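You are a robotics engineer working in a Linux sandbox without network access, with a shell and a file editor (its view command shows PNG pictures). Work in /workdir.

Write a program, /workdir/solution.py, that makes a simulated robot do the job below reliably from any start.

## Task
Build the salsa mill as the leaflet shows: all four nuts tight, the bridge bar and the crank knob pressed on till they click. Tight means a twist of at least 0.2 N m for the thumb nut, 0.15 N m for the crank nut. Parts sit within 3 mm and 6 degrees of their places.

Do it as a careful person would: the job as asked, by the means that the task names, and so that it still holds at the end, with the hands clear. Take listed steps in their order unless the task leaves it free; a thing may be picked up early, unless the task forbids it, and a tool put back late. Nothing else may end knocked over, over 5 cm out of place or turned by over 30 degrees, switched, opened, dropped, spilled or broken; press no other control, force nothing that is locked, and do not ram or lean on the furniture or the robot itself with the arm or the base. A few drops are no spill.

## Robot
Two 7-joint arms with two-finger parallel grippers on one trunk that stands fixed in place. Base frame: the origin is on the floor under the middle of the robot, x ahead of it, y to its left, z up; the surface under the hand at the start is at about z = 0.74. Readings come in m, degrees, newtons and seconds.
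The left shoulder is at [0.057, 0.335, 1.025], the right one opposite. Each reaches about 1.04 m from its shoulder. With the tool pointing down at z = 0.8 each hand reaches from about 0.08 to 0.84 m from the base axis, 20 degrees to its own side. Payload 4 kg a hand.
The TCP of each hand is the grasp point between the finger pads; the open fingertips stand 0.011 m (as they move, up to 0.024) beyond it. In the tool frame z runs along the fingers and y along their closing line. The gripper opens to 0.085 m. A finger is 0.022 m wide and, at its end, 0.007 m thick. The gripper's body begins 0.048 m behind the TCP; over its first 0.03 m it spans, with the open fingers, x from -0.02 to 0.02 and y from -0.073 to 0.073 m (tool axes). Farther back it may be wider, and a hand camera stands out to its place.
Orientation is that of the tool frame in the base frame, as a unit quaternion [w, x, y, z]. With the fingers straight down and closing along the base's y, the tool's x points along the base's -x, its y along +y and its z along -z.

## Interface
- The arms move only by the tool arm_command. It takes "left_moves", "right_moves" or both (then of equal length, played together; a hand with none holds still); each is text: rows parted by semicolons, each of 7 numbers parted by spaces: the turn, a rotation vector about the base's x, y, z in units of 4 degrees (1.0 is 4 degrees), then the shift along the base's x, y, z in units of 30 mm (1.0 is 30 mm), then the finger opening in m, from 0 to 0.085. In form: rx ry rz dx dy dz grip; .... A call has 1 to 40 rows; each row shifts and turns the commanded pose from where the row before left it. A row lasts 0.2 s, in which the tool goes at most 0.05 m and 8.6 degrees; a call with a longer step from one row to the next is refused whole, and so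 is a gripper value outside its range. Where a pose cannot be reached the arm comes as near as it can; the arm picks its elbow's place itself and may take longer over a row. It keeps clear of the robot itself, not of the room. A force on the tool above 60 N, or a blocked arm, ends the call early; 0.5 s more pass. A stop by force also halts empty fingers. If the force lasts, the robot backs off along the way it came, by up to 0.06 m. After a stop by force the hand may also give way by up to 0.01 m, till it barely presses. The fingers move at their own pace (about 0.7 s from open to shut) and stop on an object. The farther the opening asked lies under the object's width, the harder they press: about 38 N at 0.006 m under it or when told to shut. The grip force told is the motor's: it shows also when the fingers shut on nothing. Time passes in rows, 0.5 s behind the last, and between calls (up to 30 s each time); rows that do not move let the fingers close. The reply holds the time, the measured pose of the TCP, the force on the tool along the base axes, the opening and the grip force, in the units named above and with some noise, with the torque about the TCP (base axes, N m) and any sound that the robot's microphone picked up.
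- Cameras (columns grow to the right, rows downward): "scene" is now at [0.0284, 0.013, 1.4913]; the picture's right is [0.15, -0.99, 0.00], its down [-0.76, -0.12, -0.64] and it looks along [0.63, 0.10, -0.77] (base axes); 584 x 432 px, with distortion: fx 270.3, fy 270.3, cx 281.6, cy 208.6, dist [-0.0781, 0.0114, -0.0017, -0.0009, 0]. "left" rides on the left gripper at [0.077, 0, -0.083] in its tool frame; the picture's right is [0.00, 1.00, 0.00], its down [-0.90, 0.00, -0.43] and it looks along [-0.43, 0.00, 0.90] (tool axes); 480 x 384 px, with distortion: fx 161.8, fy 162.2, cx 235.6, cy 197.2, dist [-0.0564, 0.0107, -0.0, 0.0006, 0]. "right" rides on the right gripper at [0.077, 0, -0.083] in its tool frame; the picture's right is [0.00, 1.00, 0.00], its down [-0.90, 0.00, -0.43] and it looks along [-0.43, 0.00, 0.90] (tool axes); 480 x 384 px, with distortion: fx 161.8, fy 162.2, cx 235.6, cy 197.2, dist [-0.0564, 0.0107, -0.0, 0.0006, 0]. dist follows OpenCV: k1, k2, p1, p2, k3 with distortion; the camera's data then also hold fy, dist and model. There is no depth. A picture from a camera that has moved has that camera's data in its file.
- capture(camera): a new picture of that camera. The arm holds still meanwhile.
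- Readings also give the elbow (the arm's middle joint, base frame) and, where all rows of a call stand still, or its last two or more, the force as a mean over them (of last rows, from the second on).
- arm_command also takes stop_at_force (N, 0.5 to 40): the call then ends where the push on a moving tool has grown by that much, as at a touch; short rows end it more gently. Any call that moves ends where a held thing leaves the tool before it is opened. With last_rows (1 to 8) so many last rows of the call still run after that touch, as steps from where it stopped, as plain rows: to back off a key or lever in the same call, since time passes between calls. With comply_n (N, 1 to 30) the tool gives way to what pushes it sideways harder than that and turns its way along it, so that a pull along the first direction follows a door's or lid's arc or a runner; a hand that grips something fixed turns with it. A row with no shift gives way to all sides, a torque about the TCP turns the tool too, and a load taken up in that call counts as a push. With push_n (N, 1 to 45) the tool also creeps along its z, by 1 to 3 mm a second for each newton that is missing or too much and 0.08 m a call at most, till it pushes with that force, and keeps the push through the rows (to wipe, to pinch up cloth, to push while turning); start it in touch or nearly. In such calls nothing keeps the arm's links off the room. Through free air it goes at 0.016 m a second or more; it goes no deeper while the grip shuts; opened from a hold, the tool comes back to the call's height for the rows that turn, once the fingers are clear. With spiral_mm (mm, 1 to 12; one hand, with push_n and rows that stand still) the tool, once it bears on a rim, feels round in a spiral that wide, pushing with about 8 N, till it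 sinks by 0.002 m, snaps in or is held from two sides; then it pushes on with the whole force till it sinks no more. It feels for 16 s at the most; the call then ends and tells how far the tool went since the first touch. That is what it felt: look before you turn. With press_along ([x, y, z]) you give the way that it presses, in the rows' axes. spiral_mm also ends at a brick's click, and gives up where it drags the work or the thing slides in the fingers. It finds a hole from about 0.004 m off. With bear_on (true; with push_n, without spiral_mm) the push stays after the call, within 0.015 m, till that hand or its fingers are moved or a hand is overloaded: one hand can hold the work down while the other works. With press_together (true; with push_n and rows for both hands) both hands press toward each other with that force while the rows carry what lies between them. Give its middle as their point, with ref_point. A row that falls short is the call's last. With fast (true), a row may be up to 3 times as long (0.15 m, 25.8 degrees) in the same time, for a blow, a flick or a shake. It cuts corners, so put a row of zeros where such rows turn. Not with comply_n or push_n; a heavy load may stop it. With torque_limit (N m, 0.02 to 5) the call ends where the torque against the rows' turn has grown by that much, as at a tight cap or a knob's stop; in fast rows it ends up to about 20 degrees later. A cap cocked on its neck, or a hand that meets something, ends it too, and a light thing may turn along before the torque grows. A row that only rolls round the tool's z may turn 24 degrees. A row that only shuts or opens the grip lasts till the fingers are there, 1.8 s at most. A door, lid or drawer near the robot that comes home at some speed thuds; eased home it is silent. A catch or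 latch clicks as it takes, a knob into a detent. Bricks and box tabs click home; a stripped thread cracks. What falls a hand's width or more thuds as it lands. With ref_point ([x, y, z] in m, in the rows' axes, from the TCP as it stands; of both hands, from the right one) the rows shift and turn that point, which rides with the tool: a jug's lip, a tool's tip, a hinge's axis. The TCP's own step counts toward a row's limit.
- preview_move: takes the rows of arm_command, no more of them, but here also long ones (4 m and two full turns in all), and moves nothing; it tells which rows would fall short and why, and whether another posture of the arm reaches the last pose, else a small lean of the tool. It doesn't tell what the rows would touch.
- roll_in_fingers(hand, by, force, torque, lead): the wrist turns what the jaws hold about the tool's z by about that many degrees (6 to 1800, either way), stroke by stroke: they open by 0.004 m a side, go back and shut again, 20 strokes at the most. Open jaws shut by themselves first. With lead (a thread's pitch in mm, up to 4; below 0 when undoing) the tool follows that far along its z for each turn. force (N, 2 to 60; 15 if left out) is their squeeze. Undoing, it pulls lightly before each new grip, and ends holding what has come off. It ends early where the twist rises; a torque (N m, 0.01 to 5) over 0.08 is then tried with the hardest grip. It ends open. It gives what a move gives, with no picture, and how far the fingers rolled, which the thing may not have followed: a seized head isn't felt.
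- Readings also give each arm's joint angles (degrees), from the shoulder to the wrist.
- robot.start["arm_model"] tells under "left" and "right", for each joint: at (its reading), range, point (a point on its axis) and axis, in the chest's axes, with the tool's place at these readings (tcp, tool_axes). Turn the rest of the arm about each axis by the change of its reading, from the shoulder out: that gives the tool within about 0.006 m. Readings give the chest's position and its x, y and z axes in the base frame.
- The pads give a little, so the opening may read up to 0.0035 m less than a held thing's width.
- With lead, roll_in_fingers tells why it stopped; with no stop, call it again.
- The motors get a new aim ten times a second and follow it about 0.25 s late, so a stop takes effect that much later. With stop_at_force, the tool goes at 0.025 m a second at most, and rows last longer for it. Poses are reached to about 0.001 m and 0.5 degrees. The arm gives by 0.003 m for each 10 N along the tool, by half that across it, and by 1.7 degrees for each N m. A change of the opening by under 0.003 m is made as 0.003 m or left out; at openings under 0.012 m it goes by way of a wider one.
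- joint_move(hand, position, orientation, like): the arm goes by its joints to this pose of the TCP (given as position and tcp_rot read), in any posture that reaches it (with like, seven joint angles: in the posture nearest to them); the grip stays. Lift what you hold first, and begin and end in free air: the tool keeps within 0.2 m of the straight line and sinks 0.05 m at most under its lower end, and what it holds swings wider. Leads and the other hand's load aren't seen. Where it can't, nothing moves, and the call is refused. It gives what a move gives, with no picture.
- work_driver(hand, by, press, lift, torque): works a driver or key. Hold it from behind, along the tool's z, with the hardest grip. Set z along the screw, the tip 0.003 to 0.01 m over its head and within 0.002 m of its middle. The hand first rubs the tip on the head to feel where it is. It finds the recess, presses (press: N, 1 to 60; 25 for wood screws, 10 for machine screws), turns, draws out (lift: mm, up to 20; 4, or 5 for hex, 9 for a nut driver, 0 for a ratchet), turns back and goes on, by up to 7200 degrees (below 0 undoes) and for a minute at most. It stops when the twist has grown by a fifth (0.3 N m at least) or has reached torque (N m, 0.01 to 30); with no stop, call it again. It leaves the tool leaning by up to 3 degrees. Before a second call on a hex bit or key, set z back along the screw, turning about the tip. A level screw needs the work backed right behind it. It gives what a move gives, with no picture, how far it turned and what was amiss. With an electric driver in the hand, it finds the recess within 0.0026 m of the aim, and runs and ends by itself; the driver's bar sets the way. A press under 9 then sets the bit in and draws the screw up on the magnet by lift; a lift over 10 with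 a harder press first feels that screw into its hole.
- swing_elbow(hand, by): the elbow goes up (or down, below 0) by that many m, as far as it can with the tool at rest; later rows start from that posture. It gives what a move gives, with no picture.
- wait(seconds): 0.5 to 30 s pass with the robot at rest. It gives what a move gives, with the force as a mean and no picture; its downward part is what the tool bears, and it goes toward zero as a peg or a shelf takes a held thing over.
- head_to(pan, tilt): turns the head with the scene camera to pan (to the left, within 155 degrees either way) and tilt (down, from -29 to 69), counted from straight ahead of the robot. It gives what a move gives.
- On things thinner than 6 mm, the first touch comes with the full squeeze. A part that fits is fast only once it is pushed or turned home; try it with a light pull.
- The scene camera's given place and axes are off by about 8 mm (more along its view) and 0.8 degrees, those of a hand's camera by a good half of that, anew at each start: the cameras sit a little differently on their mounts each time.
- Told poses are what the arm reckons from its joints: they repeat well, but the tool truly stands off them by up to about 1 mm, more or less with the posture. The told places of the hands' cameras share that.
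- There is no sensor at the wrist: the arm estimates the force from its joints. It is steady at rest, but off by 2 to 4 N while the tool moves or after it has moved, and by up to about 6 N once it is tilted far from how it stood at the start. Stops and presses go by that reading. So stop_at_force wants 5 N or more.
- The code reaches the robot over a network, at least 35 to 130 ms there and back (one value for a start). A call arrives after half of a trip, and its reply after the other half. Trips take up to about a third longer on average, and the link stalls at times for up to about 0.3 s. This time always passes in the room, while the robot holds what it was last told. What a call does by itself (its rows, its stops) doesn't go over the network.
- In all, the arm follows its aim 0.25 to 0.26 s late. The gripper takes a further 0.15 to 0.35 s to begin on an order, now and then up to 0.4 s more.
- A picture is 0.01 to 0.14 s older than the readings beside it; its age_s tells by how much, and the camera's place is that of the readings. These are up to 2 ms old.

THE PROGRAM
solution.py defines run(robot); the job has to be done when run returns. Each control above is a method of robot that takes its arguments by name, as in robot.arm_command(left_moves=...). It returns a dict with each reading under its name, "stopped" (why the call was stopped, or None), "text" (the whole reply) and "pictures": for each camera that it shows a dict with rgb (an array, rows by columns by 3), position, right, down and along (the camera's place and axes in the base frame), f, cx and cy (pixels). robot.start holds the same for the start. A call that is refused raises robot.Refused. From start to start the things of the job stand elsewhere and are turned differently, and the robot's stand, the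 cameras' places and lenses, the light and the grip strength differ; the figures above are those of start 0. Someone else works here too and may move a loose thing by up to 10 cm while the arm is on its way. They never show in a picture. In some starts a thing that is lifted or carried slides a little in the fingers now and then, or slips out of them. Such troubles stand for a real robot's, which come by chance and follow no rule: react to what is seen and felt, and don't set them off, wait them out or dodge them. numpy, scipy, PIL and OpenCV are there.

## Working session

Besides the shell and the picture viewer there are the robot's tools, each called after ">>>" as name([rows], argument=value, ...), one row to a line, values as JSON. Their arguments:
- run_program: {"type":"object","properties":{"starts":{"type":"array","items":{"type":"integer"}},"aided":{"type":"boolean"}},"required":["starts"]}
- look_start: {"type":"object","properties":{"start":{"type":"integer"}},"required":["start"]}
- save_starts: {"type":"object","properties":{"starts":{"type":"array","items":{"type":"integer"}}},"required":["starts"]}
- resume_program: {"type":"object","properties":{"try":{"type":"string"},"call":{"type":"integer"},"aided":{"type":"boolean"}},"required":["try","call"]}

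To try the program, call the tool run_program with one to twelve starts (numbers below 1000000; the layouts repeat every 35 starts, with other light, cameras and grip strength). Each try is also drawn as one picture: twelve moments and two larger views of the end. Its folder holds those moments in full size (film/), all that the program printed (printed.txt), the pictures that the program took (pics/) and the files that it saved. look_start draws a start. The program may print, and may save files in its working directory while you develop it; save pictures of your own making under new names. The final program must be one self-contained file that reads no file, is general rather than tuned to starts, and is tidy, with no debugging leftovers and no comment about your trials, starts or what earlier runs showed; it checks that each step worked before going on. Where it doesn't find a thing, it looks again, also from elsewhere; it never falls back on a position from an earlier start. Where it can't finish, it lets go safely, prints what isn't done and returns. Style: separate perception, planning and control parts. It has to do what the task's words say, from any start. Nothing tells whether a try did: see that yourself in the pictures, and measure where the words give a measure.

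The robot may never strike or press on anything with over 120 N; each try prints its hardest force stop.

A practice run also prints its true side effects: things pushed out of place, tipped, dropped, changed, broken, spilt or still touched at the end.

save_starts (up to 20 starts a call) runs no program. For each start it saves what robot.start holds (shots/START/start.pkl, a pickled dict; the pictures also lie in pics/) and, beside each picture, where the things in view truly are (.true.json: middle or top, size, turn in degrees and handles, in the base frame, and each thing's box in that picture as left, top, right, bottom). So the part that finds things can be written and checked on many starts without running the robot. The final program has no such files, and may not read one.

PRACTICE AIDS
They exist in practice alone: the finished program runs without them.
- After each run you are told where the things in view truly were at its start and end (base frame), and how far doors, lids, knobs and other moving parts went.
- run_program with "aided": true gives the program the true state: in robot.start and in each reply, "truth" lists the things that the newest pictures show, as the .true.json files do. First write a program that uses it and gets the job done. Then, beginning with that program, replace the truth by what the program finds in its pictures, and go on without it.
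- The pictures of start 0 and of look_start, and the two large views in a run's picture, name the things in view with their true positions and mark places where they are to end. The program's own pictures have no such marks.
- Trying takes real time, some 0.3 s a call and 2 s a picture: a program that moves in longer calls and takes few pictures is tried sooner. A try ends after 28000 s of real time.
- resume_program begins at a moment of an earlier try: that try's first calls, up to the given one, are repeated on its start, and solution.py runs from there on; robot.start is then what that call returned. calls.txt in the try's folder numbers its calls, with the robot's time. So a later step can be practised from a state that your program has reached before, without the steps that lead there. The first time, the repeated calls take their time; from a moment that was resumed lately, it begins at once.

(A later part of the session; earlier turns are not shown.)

```bash
cd /workdir; grep -hE "^== .* X " runs/019_start18/trace.txt runs/019_start19/trace.txt | sed -E 's/^== #[0-9]+ \[[^]]*\] X //; s/(mill base|paddle ro|crank arm)/\1/g; s/[(),'"'"']//g' | cut -c1-150; grep -h heard runs/019_start1[89]/trace.txt | grep -v snap | cut -c1-250; echo; grep -E "^==" runs/019_start12/trace.txt | head -22 | cut -c1-170
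```

```text
0.06 nut 121.0 0.876 [mill base -177.0 paddle ro -65.0 crank arm -90.0]
0.1 rolled 15.0 e to the torque asked for nut 114.0 0.876 [mill base -177.0 paddle ro -65.0 crank arm -90.0]
0.15 rolled 1.0 e to the torque asked for nut 105.0 0.876 [mill base -177.0 paddle ro -65.0 crank arm -90.0]
0.2 rolled 1.0 e to the torque asked for nut 103.0 0.876 [mill base -177.0 paddle ro -65.0 crank arm -90.0]
0.25 rolled 1.0 e to the torque asked for nut 103.0 0.876 [mill base -177.0 paddle ro -65.0 crank arm -90.0]
0.3 rolled 1.0 e to the torque asked for nut 102.0 0.876 [mill base -177.0 paddle ro -65.0 crank arm -90.0]
0.4 rolled 1.0 e to the torque asked for nut 101.0 0.876 [mill base -177.0 paddle ro -65.0 crank arm -90.0]
0.5 rolled 1.0 e to the torque asked for nut 100.0 0.876 [mill base -177.0 paddle ro -65.0 crank arm -90.0]
0.65 rolled 60.0  nut 99.0 0.876 [mill base -177.0 paddle ro -65.0 crank arm -90.0]
0.8 rolled 60.0  nut 99.0 0.876 [mill base -177.0 paddle ro -65.0 crank arm -90.0]
1.0 rolled 60.0  nut 99.0 0.876 [mill base -177.0 paddle ro -65.0 crank arm -90.0]
1.3 rolled 60.0  nut 98.0 0.876 [mill base -177.0 paddle ro -65.0 crank arm -90.0]
centre -1.3 -0.2 -0.0
0.06 nut -23.0 0.939 [mill base -99.0 paddle ro 82.0 crank arm -95.0]
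0.1 rolled 2.0 e to the torque asked for nut -26.0 0.939 [mill base -99.0 paddle ro 81.0 crank arm -95.0]
0.15 rolled 2.0 e to the torque asked for nut -30.0 0.939 [mill base -99.0 paddle ro 78.0 crank arm -96.0]
0.2 rolled 2.0 e to the torque asked for nut -32.0 0.939 [mill base -99.0 paddle ro 76.0 crank arm -96.0]
0.25 rolled 2.0 e to the torque asked for nut -32.0 0.939 [mill base -99.0 paddle ro 76.0 crank arm -96.0]
0.3 rolled 2.0 e to the torque asked for nut -32.0 0.939 [mill base -99.0 paddle ro 76.0 crank arm -96.0]
0.4 rolled 13.0 e to the torque asked for nut -32.0 0.939 [mill base -99.0 paddle ro 76.0 crank arm -96.0]
0.5 rolled 11.0 e to the torque asked for nut -32.0 0.939 [mill base -99.0 paddle ro 76.0 crank arm -96.0]
0.65 rolled 46.0 e to the torque asked for nut -32.0 0.939 [mill base -99.0 paddle ro 76.0 crank arm -96.0]
0.8 rolled 60.0  nut -32.0 0.939 [mill base -99.0 paddle ro 77.0 crank arm -96.0]
1.0 rolled 60.0  nut -32.0 0.939 [mill base -99.0 paddle ro 77.0 crank arm -96.0]
1.3 rolled 60.0  nut -32.0 0.939 [mill base -99.0 paddle ro 77.0 crank arm -96.0]
centre 0.0 -0.8 -0.0

== #28 [52/3] mount left (1.97) 9
== #56 [101/6] mount right (0.97) 9
== #56 [119/13] find base 3 [(0.73, '(728 103 812)', 0), (0.73, '(728 103 812)', 0)] 1
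== #56 [141/19] find ring 3 [(0.71, '(711 441 771)', 0), (0.71, '(711 441 771)', 0)] 1
== #56 [142/20] board ring 0.46 0 (702 441 764) -90
== #56 [207/37] find bar 18 [(0.79, '(529 -111 767)', 0), (0.78, '(529 -111 767)', 0)] 0
== #56 [217/41] find hopper 3 [(0.67, '(763 -152 790)', 0), (0.67, '(763 -152 790)', 0)] 1
== #56 [219/41] find bowl 4 [(0.67, '(512 164 767)', 0), (0.67, '(512 164 767)', 0)] 1
== #56 [221/42] find sieve 6 [(0.74, '(626 -86 765)', 0), (0.74, '(626 -86 765)', 0)] 1
== #56 [226/44] find crank 6 [(0.72, '(509 -263 781)', 0), (0.4, '(947 -290 759)', 38)] 1
== #56 [227/45] find leg 3 [(0.76, '(661 265 802)', 0), (0.76, '(781 265 801)', 0), (0.73, '(721 265 801)', 0)] 3
== #56 [228/46] find rotor 3 [(0.76, '(630 -408 783)', 0), (0.76, '(630 -408 783)', 0)] 1
== #56 [229/46] find knob 6 [(0.77, '(607 -235 766)', 84), (0.5, '(608 -235 764)', 95)] 1
== #56 [230/47] find thumb nut 12 [(0.77, '(559 402 758)', 0), (0.77, '(559 402 758)', 0), (0.7, '(721 327 758)', 0), (0.7, '(721 327 758)', 0)] 3
== #56 [231/48] find crank nut 6 [(0.69, '(796 -362 758)', 0), (0.69, '(796 -362 758)', 0)] 1
== #56 [231/48] find spring 6 [(0.64, '(681 -328 765)', 0), (0.64, '(681 -328 765)', 0)] 1
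== #66 [270/50]   mill 0.74 (-0.3 0.0 0.4) -0.1 (728.1 102.9 737.9)
== #73 [284/50] find bowl 1 [(0.74, '(512 164 767)', 0)] 1
== #73 [286/52] plan bowl left aside 0.3 lean [0, 0] open (19)
== #77 [293/53] still there bowl 0.75 (-0.1 -0.1 0.1) 0.3
== #84 [303/53] in hand bowl 0.67 6 (-0.0 -1.0 -0.9) [-0.2 -0.4  0.8]
== #87 [312/53] in hand bowl 0.72 6 (-0.1 0.1 0.1) [ 0.2  0.1 -0.1]
```

```bash
cd /workdir; ls; ls runs | tail -30; wc -l src/*.py; cat tools/mk.sh; cat tools/sm.py | head -60
```

```text
__pycache__
build_src.py
exp.py
pics
runs
shots
solution.py
src
src_backup_a
start0
tools
view
016_start2
016_start3
017_start0
017_start1
017_start11
017_start2
017_start3
017_start4
017_start5
017_start6
017_start7
017_start9
018_start10
018_start12
018_start13
018_start14
018_start15
018_start16
018_start17
018_start2
018_start4
018_start8
019_start0
019_start12
019_start15
019_start18
019_start19
019_start6
019_start7
019_start9
   131 src/a_geometry.py
   195 src/b_shapes.py
   114 src/c_models.py
   178 src/d_view.py
    60 src/e_calibrate.py
   151 src/f_layers.py
   178 src/g_search.py
   214 src/h_scene.py
    81 src/k_reach.py
    78 src/l_room.py
    84 src/m_grasps.py
   338 src/n_plan.py
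   149 src/p_arm.py
   265 src/q_skills.py
   220 src/r_job.py
  2436 total
#!/bin/bash
# mk.sh          -> final build;   mk.sh dev [extras] -> with tracing
cd /workdir
if [ "$1" == dev ]; then shift; cat src/*.py tools/devx.py "$@" > solution.py; else cat src/*.py | grep -v '#DEV$' > solution.py; fi
python3 -m py_compile solution.py && echo built
# summary of oddities: sm.py RUN [starts]
import sys,glob,re,os
run=sys.argv[1]
for d in sorted(glob.glob(f'/workdir/runs/{run}_start*'),key=lambda d:int(d.split('start')[1])):
    if sys.argv[2:] and d.split('start')[1] not in sys.argv[2:]: continue
    out=[];last=None;cur=''
    for l in open(d+'/trace.txt'):
        m=re.match(r'== #(\d+) \[.*?\] (.*)',l); o=None
        if m:
            n,t=m[1],m[2].strip()
            if t.startswith('SETBACK'): o='!'+t[8:].replace('the ','')
            elif t.startswith('plan'):
                k=re.match(r'plan (.*) (left|right) (seat|aside) ([\d.]+) lean \[(\d+), (\d+)',t); cur=k[1]
                if k[3]=='aside' or float(k[4])>4: o=f'{k[1]} {k[2][0]} {k[3]} c{k[4]} l{k[5]}/{k[6]}'
            elif t.startswith('spiral'): o=f'{cur} '+t
            elif t.startswith(('regain','unwind')): o=t[:12]
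            elif t.startswith('drag'): o='drag'
            elif t.startswith('still there'):
                k=re.match(r'still there (.*) ([\d.]+) \(',t)
                if float(k[2])<0.48: o='still '+t[12:]
            elif t.startswith('in hand'):
                k=re.match(r'in hand (.*) (-?[\d.]+) (\d+) \((.*)\) \[(.*)\]',t)
                if float(k[2])<0.48 or max(abs(float(x)) for x in k[4].split())>4 or max(abs(float(x)) for x in k[5].split())>9: o='hand '+re.sub(r'\.\d?(?=[ )\]])','',re.sub(' +',' ',t[8:]))
            elif t.startswith('mill'):
                k=re.match(r'mill ([\d.]+) \((.*?)\) (\S+)',t)
                if float(k[1])<0.46 or max(abs(float(x)) for x in k[2].split())>3.2 and last!='drag': o='mill '+k[1]+' ('+k[2]+')'
            elif t.startswith('sits'):
                k=re.match(r'sits (.*?) ([\d.]+) \(',t)
                if float(k[2])<0.46: o=t.split('[')[0]
            elif t.startswith('inspected'):
                v=float(t.split()[-1])
                if 0.8<v<8: o='insp '+t[10:].split('(')[0]+t.split('off')[1]
            elif t.startswith('nut'):
                k=re.match(r'nut ([\d.]+) \((.*?)\)',t)
                if float(k[1])<0.48 or float(k[2].split()[2])>1.2: o=t
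            elif t.startswith(('crank yaw','pressed','X ')): o=t
        else:
            n=l.split()[0][1:]
            if 'heard' in l: o='['+re.search(r'heard: ([^\']*)',l)[1]+']'
            elif 'preview' in l: o='short'
            elif 'out of reach' in l: o='oor'
            elif 'blocked' in l or '60 N' in l: o='BLOCKED'
        if o and o!=last: out.append(f'{n}:{o}'); last=o
    print(d.split('/')[-1],' | '.join(out)[:int(os.environ.get('W',1300))]); print()
```

```bash
cd /workdir; cat src/a_geometry.py src/c_models.py src/d_view.py src/e_calibrate.py
```

```text
"""Builds the salsa mill shown on the leaflet with two arms and their hand cameras.

The file has five parts: geometry, the shapes of the things, perception, planning and
control, followed by the steps of the job. Lengths are in metres and angles in degrees,
except in the tables of shapes, which are in millimetres.
"""
import contextlib
import functools
import heapq
import itertools

import cv2
import numpy as np
from scipy import ndimage
from scipy.optimize import least_squares
from scipy.spatial import cKDTree
from scipy.spatial.transform import Rotation

# ======================================================================================
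# Geometry
# ======================================================================================

MM = 0.001
X_AXIS, Y_AXIS, UP = np.eye(3)
TOOL_DOWN = np.diag([-1.0, 1.0, -1.0])


def norm(v, axis=None):
    return np.linalg.norm(v, axis=axis)


def unit(v):
    v = np.asarray(v, float)
    return v / np.maximum(np.linalg.norm(v, axis=-1, keepdims=True), 1e-12)


def wrap(angle, period=360.0):
    return (angle + period / 2) % period - period / 2


def heading(angle):
    return np.array([np.cos(np.radians(angle)), np.sin(np.radians(angle)), 0.0])


def azimuth(v):
    return np.degrees(np.arctan2(v[1], v[0]))


def cross(a, b):
    """The cross product of two single vectors."""
    return np.array([a[1] * b[2] - a[2] * b[1], a[2] * b[0] - a[0] * b[2], a[0] * b[1] - a[1] * b[0]])


def angle_between(a, b):
    return np.degrees(np.arctan2(norm(cross(a, b)), np.dot(a, b)))


def spin(rotvec):
    """Rotation matrix of a rotation vector in radians."""
    return cv2.Rodrigues(np.asarray(rotvec, float))[0]


def rotvec_of(R):
    return Rotation.from_matrix(R).as_rotvec()


def turn_angle(R):
    return np.degrees(np.arccos(np.clip((np.trace(R) - 1) / 2, -1, 1)))


def turn(axis, angle):
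    return spin(unit(axis) * np.radians(angle))


def shortest_turn(a, b):
    """The least rotation that takes direction a to direction b."""
    axis = cross(a, b)
    if norm(axis) < 1e-9:
        axis = cross(a, X_AXIS if abs(a[0]) < 0.9 else Y_AXIS)
    return turn(axis, angle_between(a, b))


class Pose:
    """A rigid placement: position p and rotation matrix R."""

    def __init__(self, p=(0, 0, 0), R=None):
        self.p = np.array(p, float)
        self.R = np.eye(3) if R is None else np.array(R, float)

    def __matmul__(self, other):
        return Pose(self.p + self.R @ other.p, self.R @ other.R)

    def inverse(self):
        return Pose(-self.R.T @ self.p, self.R.T)

    def apply(self, points):
        return np.asarray(points, float) @ self.R.T + self.p

    def local(self, points):
        return (np.asarray(points, float) - self.p) @ self.R

    def shifted(self, by):
        return Pose(self.p + by, self.R)

    def raised(self, by):
        return self.shifted(UP * by)

    def turned(self, R, about=None):
        about = self.p if about is None else about
        return Pose(about + R @ (self.p - about), R @ self.R)

    @property
    def axis(self):
        return self.R[:, 2]

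    @property
    def tilt(self):
        return angle_between(self.axis, UP)

    @property
    def yaw(self):
        return azimuth((shortest_turn(self.axis, UP) @ self.R)[:, 0])


def upright(p, yaw=0.0):
    return Pose(p, turn(UP, yaw))


def turn_between(a, b):
    """The angle by which two poses differ."""
    return turn_angle(a.R @ b.R.T)


# ======================================================================================
# The things of the job
# ======================================================================================

TABLE_Z, BOARD_Z = 0.740, 0.752
ROD_CIRCLE = 80
RODS = [tuple(ROD_CIRCLE * heading(angle)[:2]) for angle in (90, 210, 330)]

# Tones (brightness, redness, yellowness; see View.tones) with their spreads.
TONES = {"table": ((0, 0, 0), (0.22, 0.07, 0.09)), "wood": ((0.7, 0.23, 0.41), (0.25, 0.07, 0.09)),
         "red": ((0.2, 0.9, 0.28), (0.5, 0.25, 0.18)), "white": ((1.0, 0.01, 0.02), (0.35, 0.08, 0.1)),
         "steel": ((0.5, 0.04, 0.06), (0.35, 0.08, 0.12)), "black": ((-0.5, 0.05, 0.08), (0.25, 0.13, 0.2)),
         "brown": ((0.35, 0.28, 0.45), (0.3, 0.07, 0.1)), "yellow": ((0.35, 0.26, 1.2), (0.5, 0.1, 0.3)),
         "brass": ((0.35, 0.23, 0.82), (0.5, 0.1, 0.2))}


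class Kind:
    """A sort of thing.

    period: the turn about its z that leaves it alike; 0 if it is round.
    rests: the ways it can lie, as tilt and azimuth of the direction in it that then points up; usual ones first.
    roundish: seen from above it is so nearly round that its yaw takes a search of its own.
    either_end: it is alike upside down.
    """

    def __init__(self, name, tone, shape, period=0, rests=(0,), count=1, roundish=False, either_end=False):
        self.name, self.tone, self.shape, self.period, self.count = name, tone, shape, period, count
        self.roundish, self.either_end = roundish, either_end
        rests = [rest if isinstance(rest, tuple) else (rest, 0) for rest in rests]
        self.rests = [turn(UP, about) @ turn(Y_AXIS, tilt) @ UP for tilt, about in rests]


def nut_shape(bore, head):
    return Shape([Lathe([(bore, 0), (8, 0), (8, 6), (head, 6), (head, 16), (bore, 16)])], step=1.2)


def board_shape(middle, fittings):
    """A board with its pegs and blocks, in the frame of the part that lies 12 mm above it on those blocks."""
    return Shape([Box((*middle, -18), (310, 340, 12)), *fittings], step=6)


BASE = Kind("base", "white", Shape([
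    Lathe([(0, 0), (97, 0), (100, 3.5), (100, 19.5), (0, 19.5)]), tube(39.3, 42.5, 19.5, 23.5),
    *[pin(4, 19.5, 148, at, 1.2) for at in RODS]], step=3), period=120, roundish=True)
BOWL = Kind("bowl", "white", Shape([
    Lathe([(0, 0), (36, 0), (50, 30), (50, 58), (46.4, 58), (46.4, 30), (31, 6), (0, 6)])], step=3), rests=(0, 65, 180))
LEG = Kind("leg", "brown", Shape([tube(4.7, 10.8, 0, 100)]), rests=(0, 90), count=3, either_end=True)
RING = Kind("ring", "red", Shape([
    Lathe([(55, 0), (71, 0), (71, 8), (57, 8), (55, 6)]), *[tube(5, 12.6, 0, 8, at) for at in RODS],
    *[Box((x, y, 12), (6, 5, 8)) for x in (-67, 67) for y in (-10, 10)]], step=2.5),
    period=360, roundish=True)
THUMB_NUT = Kind("thumb nut", "brass", nut_shape(4.4, 12.5), rests=(0, 90, 180), count=3)
HOPPER = Kind("hopper", "steel", Shape([
    Lathe([(43.6, 0), (52, 0), (54, 3), (54, 20), (61, 20), (61, 23), (57, 24), (67.6, 60), (64.5, 60), (51.2, 20),
           (51.2, 4), (43.6, 4)]),
    *[Box((x, 0, 58.5), (25, 23.6, 3)) for x in (-77.5, 77.5)], *[pin(3, 60, 74, (x, 0), 1) for x in (-80, 80)],
    *[Box((x, 0, 23), (14, 10, 5)) for x in (-64, 64)]], step=3),
    period=180, rests=(0, (70, 90), (168, 90)), roundish=True)
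SIEVE = Kind("sieve", "white", Shape([pin(49.3, 0, 3), pin(7.7, 3, 26, chamfer=1.5)], step=2.5), rests=(0, 152))
ROTOR = Kind("rotor", "yellow", Shape([
    Lathe([(9.3, 0), (13, 0), (13, 30), (0, 30), (0, 26), (9.3, 26)]), pin(6.2, 30, 66), Box((0, 0, 70), (8, 8, 8)),
    pin(2.4, 74, 86, chamfer=0.7),
    *[Box((28 * side, 0, 8.6), (34, 25.8, 2.6), turn(X_AXIS, 32 * side)) for side in (-1, 1)]]),
    period=180, rests=(0, (90, 90)))
SPRING = Kind("spring", "steel", Shape([tube(7.4, 9.8, 0, 22)], step=1.2), rests=(0, 90), either_end=True)
BAR = Kind("bar", "red", Shape([Box((0, 0, 4), (180, 26, 8))],
                               [pin(7.5, 0, 8), *[pin(3.7, 0, 8, (x, 0)) for x in (-80, 80)]]),
           period=180, rests=(0, (90, 90)), either_end=True)
CRANK = Kind("crank", "white", Shape([Box((32, 0, 4), (86, 22, 8)), pin(3.7, 8, 32, (64, 0), 1)],
                                     [Box((0, 0, 4), (9.3, 9.3, 8))], step=1.5),
             period=360, rests=(0, (99, 90), (99, -90), 162))
KNOB = Kind("knob", "red", Shape([
    Lathe([(4.5, 0), (10.3, 0), (10.8, 23), (14, 33), (14, 38), (8.5, 44), (0, 44), (0, 26), (4.5, 26)])], step=1.5),
    rests=(83.6, 0, 180))
CRANK_NUT = Kind("crank nut", "black", nut_shape(3.6, 13.2), rests=(0, 90, 180))
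PARTS = [BASE, RING, BAR, HOPPER, BOWL, SIEVE, CRANK, LEG, ROTOR, KNOB, THUMB_NUT, CRANK_NUT, SPRING]

LEAFLET = Kind("leaflet", "white", Shape([Box((77, 0, 131), (4, 424, 302), turn(Y_AXIS, 30))], step=8), period=360)
BOARDS = {
    RING: Kind("ring's board", "wood", board_shape((51, -57), [
        *[pin(3, -12, 6, (x, -191)) for x in (-75, -15, 45)], *[pin(3, -12, 18, (175, y)) for y in (-41, 19, 79)],
        *[Box(63 * heading(angle) - 6 * UP, (15, 15, 12)) for angle in (30, 150, 270)]]), period=360),
    BAR: Kind("bar's board", "wood", board_shape((60, 144), [
        pin(5, -12, 6, (46, 60)), pin(7, -12, 6, (161, 125)), pin(3, -12, 6, (180, 280)), pin(3, -12, 6, (180, 220)),
        *[Box((x, 0, -6), (12, 34, 12)) for x in (-47, 47, 135, 175)]]), period=360),
}
STORED_BESIDE = {RING: {LEG: [(175, y, -12) for y in (-41, 19, 79)]}, BAR: {CRANK: [(122, 0, 0)]}}


def tip_depth(opening):
    """How far the fingertips stand beyond the TCP; the fingers swing on links."""
    link = 57 * MM
    return 24.3 * MM - link + np.sqrt(link ** 2 - (opening / 2 - 6 * MM) ** 2)


def hand_boxes(opening):
    """The gripper with its camera and wrist as boxes in the tool frame; the two pads come first."""
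    half, tip = opening / 2 / MM, tip_depth(opening) / MM
    pads, links = [], []
    for side in (-1, 1):
        pads.append(Box((0, side * (half + 3.6), tip - 19), (22, 7.2, 38)))
        links.append(Box((0, side * (half + 10), tip - 23), (22, 6.5, 36)))
        links.append(Box((0, side * (half + 16), tip - 47.5), (28, 30, 13)))
        for (y0, z0), (y1, z1), width in (((half + 27, tip - 50), (57 + half / 5, -62 - half * 0.6), 36),
                                          ((half + 7, tip - 44), (13, -68), 39)):
            slant = turn(X_AXIS, np.degrees(np.arctan2(z1 - z0, side * (y1 - y0))))
            links.append(Box((0, side * (y0 + y1) / 2, (z0 + z1) / 2),
                             (width, np.hypot(y1 - y0, z1 - z0) + 10, 13), slant))
    body = [Box((0, 0, -60), (40, 58, 24)), Box((0, 0, -85), (40, 112, 30)), Box((0, 0, -130), (76, 76, 64)),
            Box((-44, 0, -102), (29, 36, 41)), Box((53, 0, -153), (40, 98, 30)), Box((0, 0, -250), (84, 84, 180)),
            Box((70, 0, -104), (56, 30, 44))]
    return pads + links + body


# ======================================================================================
# Perception: pictures
# ======================================================================================

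NOMINAL_MOUNT = Pose([0.077, 0, -0.083], turn(Y_AXIS, -25.5) @ turn(UP, 90))


class Camera:
    """What is learnt about a hand camera: where it sits on its tool, and how it shows the table's grey."""

    def __init__(self):
        self.mount, self.grey = NOMINAL_MOUNT, np.zeros(3, np.float32)


class View:
    """One picture of a hand camera. It is placed from the TCP reading, in the frame that the arm moves in."""

    def __init__(self, picture, camera, tcp, opening):
        self.rgb, self.camera, self.opening = np.ascontiguousarray(picture["rgb"]), camera, opening
        axes = Rotation.from_matrix(np.array([picture["right"], picture["down"], picture["along"]]).T).as_matrix()
        self.tool = Pose(tcp, axes @ NOMINAL_MOUNT.R.T)
        self.matrix = np.array([[picture["f"], 0, picture["cx"]],
                                [0, picture.get("fy", picture["f"]), picture["cy"]], [0, 0, 1.0]])
        self.distortion = np.array(picture.get("dist", np.zeros(5)), float)

    @property
    def pose(self):
        return self.tool @ self.camera.mount

    def channels(self):
        """Brightness and two colour differences, for finding edges."""
        mixing = np.array([[0.25, 0.5, 0.25], [0.9, -0.9, 0], [0.4, 0.4, -0.8]])
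        return cv2.transform(cv2.GaussianBlur(self.rgb.astype(np.float32), (0, 0), 0.5), mixing)

    def tones(self, colours):
        """Logarithmic brightness, redness and yellowness of an image, counted from the table's grey."""
        mixing = np.array([[1 / 3, 1 / 3, 1 / 3], [1, -1, 0], [0, 1, -1]])
        return cv2.transform(np.log(colours.astype(np.float32) + 6), mixing) - self.camera.grey

    def project(self, points):
        """Pixels of points; those behind the camera or far off its axis come out far outside."""
        local = self.pose.local(points).reshape(-1, 3)
        x, y = (local[:, :2] / np.maximum(local[:, 2:], 1e-3)).T
        r2 = x * x + y * y
        k1, k2, p1, p2, k3 = self.distortion
        gain = 1 + r2 * (k1 + r2 * (k2 + r2 * k3))
        u = (x * gain + 2 * p1 * x * y + p2 * (r2 + 2 * x * x)) * self.matrix[0, 0] + self.matrix[0, 2]
        v = (y * gain + p1 * (r2 + 2 * y * y) + 2 * p2 * x * y) * self.matrix[1, 1] + self.matrix[1, 2]
        return np.where(((local[:, 2] > 0.01) & (r2 < 5))[:, None], np.c_[u, v], -1000.0)

    def bearings(self, pixels):
        """Unit rays through pixels, in the camera's axes."""
        flat = cv2.undistortPointsIter(np.array(pixels, float).reshape(-1, 1, 2), self.matrix, self.distortion,
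                                       None, None, (cv2.TERM_CRITERIA_COUNT, 25, 0)).reshape(-1, 2)
        return unit(np.c_[flat, np.ones(len(flat))])

    def at_height(self, pixels, z):
        rays = self.bearings(pixels) @ self.pose.R.T
        return self.pose.p + rays * ((z - self.pose.p[2]) / np.minimum(rays[:, 2], -1e-3))[:, None]

    def free_range(self):
        """Per pixel, how far the camera sees before the hand is in the way; 0 along the picture's border."""
        rows, columns = self.rgb.shape[:2]
        grid = np.stack(np.meshgrid(np.arange(1, columns, 3), np.arange(1, rows, 3)), axis=-1)
        camera = self.tool.inverse() @ self.pose
        rays = self.bearings(grid) @ camera.R.T
        ranges = np.min([box.first_hit(camera.p, rays) for box in hand_boxes(self.opening)[:-1]], axis=0)
        ranges = np.minimum(ranges, 9).reshape(grid.shape[:2]).astype(np.float32)
        ranges = cv2.erode(cv2.resize(ranges, (columns, rows), interpolation=cv2.INTER_NEAREST), np.ones((3, 3)))
        return np.pad(ranges[5:-5, 5:-5], 5).astype(np.float16)

    def shows(self, points, others=()):
        """Which points lie in the picture, hidden neither by the hand nor by other (shape, pose) pairs."""
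        columns, rows = np.clip(self.project(points) + 0.5, 0, np.array(self.rgb.shape[1::-1]) - 1).astype(int).T
        seen = self.free_range[rows, columns] > 0.99 * norm(points - self.pose.p, axis=1)
        seen[seen] = unhidden(self.pose.p, points[seen], others)
        return seen


def sample(image, pixels):
    """Interpolates an image at an array of pixel positions (rows, columns, 2)."""
    return cv2.remap(image, pixels.astype(np.float32), None, cv2.INTER_CUBIC, borderMode=cv2.BORDER_REPLICATE)


class Edges:
    """The visible edges of a posed shape in some views, with the contrast steps found across each.

    For every edge point, `offsets` and `strengths` list the steps along its normal in the picture,
    and `motion` tells how many pixels it moves along that normal for a small shift and turn of the shape.
    """

    PEAKS = 5

    def __init__(self, shape, pose, views, reach, others=(), pivot=None):
        self.centre = pose.apply(shape.middle if pivot is None else pivot)
        found = [self.measure(shape, pose, view, reach, others) for view in views]
        found = [part for part in found if part is not None]
        self.count = sum(len(part[0]) for part in found)
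        if self.count:
            self.motion, self.offsets, self.strengths, self.outline = map(np.concatenate, zip(*found))

    def measure(self, shape, pose, view, reach, others):
        points, tangents, normals, outline = shape.edges(pose.local(view.pose.p))
        points, tangents, normals = pose.apply(points), tangents @ pose.R.T, normals @ pose.R.T
        pixels = view.project(points)
        slopes = np.stack([(view.project(points + step) - pixels) / 1e-4 for step in np.eye(3) * 1e-4], axis=2)
        along = np.einsum("nij,nj->ni", slopes, tangents)
        keep = view.shows(points, others) & (norm(along, axis=1) > 0.2 * norm(slopes, axis=(1, 2)))
        if not keep.any():
            return None
        points, normals, outline, pixels, slopes, along = (a[keep] for a in (points, normals, outline, pixels, slopes,
                                                                             unit(along)))
        across = along[:, ::-1] * [1, -1]
        per_shift = np.einsum("ni,nij->nj", across, slopes)
        outward = np.where((per_shift * normals).sum(1) < 0, -1.0, 1.0)[:, None]
        across, per_shift = across * outward, per_shift * outward
        steps = np.arange(-reach - 1.25, reach + 1.3, 0.5)
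        line = pixels[:, None] + steps[None, :, None] * across[:, None]
        profile = sum(sample(view.channels, line + side * along[:, None]) for side in (-1, 0, 1)) / 3
        slope = norm(profile[:, 3:] - profile[:, :-3], axis=2) / 1.5
        left, middle, right = slope[:, :-2], slope[:, 1:-1], slope[:, 2:]
        height = np.where((middle >= left) & (middle > right), middle, 0)
        place = steps[1:-4] + 0.75 + 0.25 * (left - right) / np.minimum(left - 2 * middle + right, -1e-6)
        best = np.argsort(-height, axis=1)[:, :self.PEAKS]
        height, place = np.take_along_axis(height, best, 1), np.take_along_axis(place, best, 1)
        faint = 1.5 + 0.04 * np.median(profile[..., 0], axis=1, keepdims=True)
        strength = height ** 2 / (height ** 2 + faint ** 2)
        motion = np.c_[per_shift, np.cross(points - self.centre, per_shift)]
        return motion, np.where(height > 0, place, 99), strength, outline

    def support(self, blur, change=np.zeros(6)):
        """Per edge point, how well a contrast step backs it after a small change of pose: 0 to 1."""
        miss = (self.offsets - (self.motion @ change)[:, None]) / blur
        return (self.strengths * np.exp(-0.5 * np.minimum(miss * miss, 50))).max(1)

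    def solve(self, prior, offset, blurs):
        """The small change of pose that best explains the steps, under a Gaussian prior on it."""
        change = np.zeros(6)
        for blur in blurs:
            miss = self.offsets - (self.motion @ change)[:, None]
            weights = self.strengths * np.exp(-0.5 * np.minimum((miss / blur) ** 2, 50))
            weights /= weights.sum(1, keepdims=True) + 0.25
            scale = 0.25 / blur ** 2
            information = (self.motion * weights.sum(1)[:, None]).T @ self.motion * scale + prior
            pull = self.motion.T @ (weights * self.offsets).sum(1) * scale - prior @ offset
            change = np.linalg.solve(information, pull)
        return change


def moved_by(pose, centre, change):
    return pose.turned(spin(change[3:]), centre).shifted(change[:3])


def looseness(xy, z, tilt, yaw, R=np.eye(3)):
    """The information matrix of a prior with these spreads, in the axes R; xy and tilt may be pairs."""
    spread = np.r_[np.broadcast_to(xy, 2), z, np.radians(np.broadcast_to(tilt, 2)), np.radians(yaw)]
    axes = np.kron(np.eye(2), R)
    return axes @ np.diag(1 / spread ** 2) @ axes.T


def refine(shape, pose, views, prior, others=(), blurs=(2.0, 1.0, 0.6), pivot=None):
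    """Draws a pose onto the edges in the views; returns it with the share of its edges that are backed.

    The prior bounds the shift of the pivot, a point of the shape, and the turn about it.
    """
    start, pivot = pose, shape.middle if pivot is None else pivot
    for blur in blurs:
        edges = Edges(shape, pose, views, 2.5 * blur + 1, others, pivot)
        if edges.count < 12:
            return start, 0.0
        offset = np.r_[edges.centre - start.apply(pivot), rotvec_of(pose.R @ start.R.T)]
        change = edges.solve(prior, offset, [blur] * 3 + [blur * 0.8] * 3)
        pose = moved_by(pose, edges.centre, change)
    return pose, float(np.average(edges.support(0.7, change), weights=1 + edges.outline))


def texture_features(view):
    """Bearings and descriptors of the textured spots in the part of a picture that the fingers leave free."""
    grey = cv2.resize(cv2.cvtColor(view.rgb, cv2.COLOR_RGB2GRAY), None, fx=2, fy=2, interpolation=cv2.INTER_CUBIC)
    free = np.zeros(grey.shape, np.uint8)
    free[:int(len(grey) * 0.6)] = 255
    finder = cv2.SIFT_create(1200, contrastThreshold=0.02, enable_precise_upscale=True)
    spots, descriptors = finder.detectAndCompute(grey, free)
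    if len(spots) < 2:
        return np.zeros((0, 3)), np.zeros((0, 128), np.float32)
    pixels = (np.array([spot.pt for spot in spots]) + 0.5) / 2 - 0.5
    return view.bearings(pixels), np.sqrt(descriptors / descriptors.sum(1, keepdims=True)).astype(np.float32)


def calibrate_mount(views):
    """Where a hand camera truly sits on its tool, from spots matched between views.

    Returns the mount and the spread of its position.
    """
    features = [texture_features(view) for view in views]
    matches = [(i, j, *features[i][0][best.queryIdx], *features[j][0][best.trainIdx])
               for i, j in itertools.combinations(range(len(views)), 2)
               if len(features[i][0]) and len(features[j][0]) and norm(views[i].pose.p - views[j].pose.p) > 0.03
               for best, second in cv2.BFMatcher().knnMatch(features[i][1], features[j][1], k=2)
               if best.distance < 0.75 * second.distance]
    if len(matches) < 30:
        return NOMINAL_MOUNT, np.inf
    matches = np.array(matches)
    first, second = matches[:, :2].astype(int).T
    nominal = [view.tool @ NOMINAL_MOUNT for view in views]
    places, axes = np.array([pose.p for pose in nominal]), np.array([pose.R for pose in nominal])
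    spread = np.array([4 * MM, 4 * MM, 7 * MM, 0.01, 0.01, 0.01])

    def crossing(error):
        """Per match: by how many pixels its two rays miss each other, their range, and where they meet."""
        eyes, turns = places + axes @ (error * spread)[:3], axes @ spin((error * spread)[3:])
        a = np.einsum("nij,nj->ni", turns[first], matches[:, 2:5])
        b = np.einsum("nij,nj->ni", turns[second], matches[:, 5:8])
        baseline = eyes[second] - eyes[first]
        plane_a, plane_b, both = np.cross(baseline, b), np.cross(a, baseline), np.cross(a, b)
        miss = (a * plane_a).sum(1) / np.sqrt((plane_a ** 2 + plane_b ** 2).sum(1)) * views[0].matrix[0, 0]
        reach = (plane_a * both).sum(1) / np.maximum((both ** 2).sum(1), 1e-12)
        return miss, reach, eyes[first] + a * reach[:, None]

    error = np.zeros(6)
    miss, reach, _ = crossing(error)
    usable = (np.abs(miss) < 12) & (reach > 0.05) & (reach < 0.6)
    for scale in (3, 1, 0.4, 0.25):
        fit = least_squares(lambda e: np.r_[crossing(e)[0][usable], 0.1 * e], error, loss="cauchy", f_scale=scale)
        error = fit.x
    doubt = 0.3 * np.sqrt(np.diag(np.linalg.pinv(fit.jac.T @ fit.jac))) * spread
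    return NOMINAL_MOUNT @ Pose((error * spread)[:3], spin((error * spread)[3:])), norm(doubt[:3])


def table_grey(views):
    """The tone of the table, which makes up most of the darker spots in pictures taken from above."""
    tones = np.vstack([(view.tones(view.rgb[20:230:3, 20:-20:3]) + view.camera.grey).reshape(-1, 3) for view in views])
    darkest, darker = np.percentile(tones[:, 0], [5, 40])
    return np.median(tones[(tones[:, 0] >= darkest) & (tones[:, 0] <= darker)], axis=0)
```

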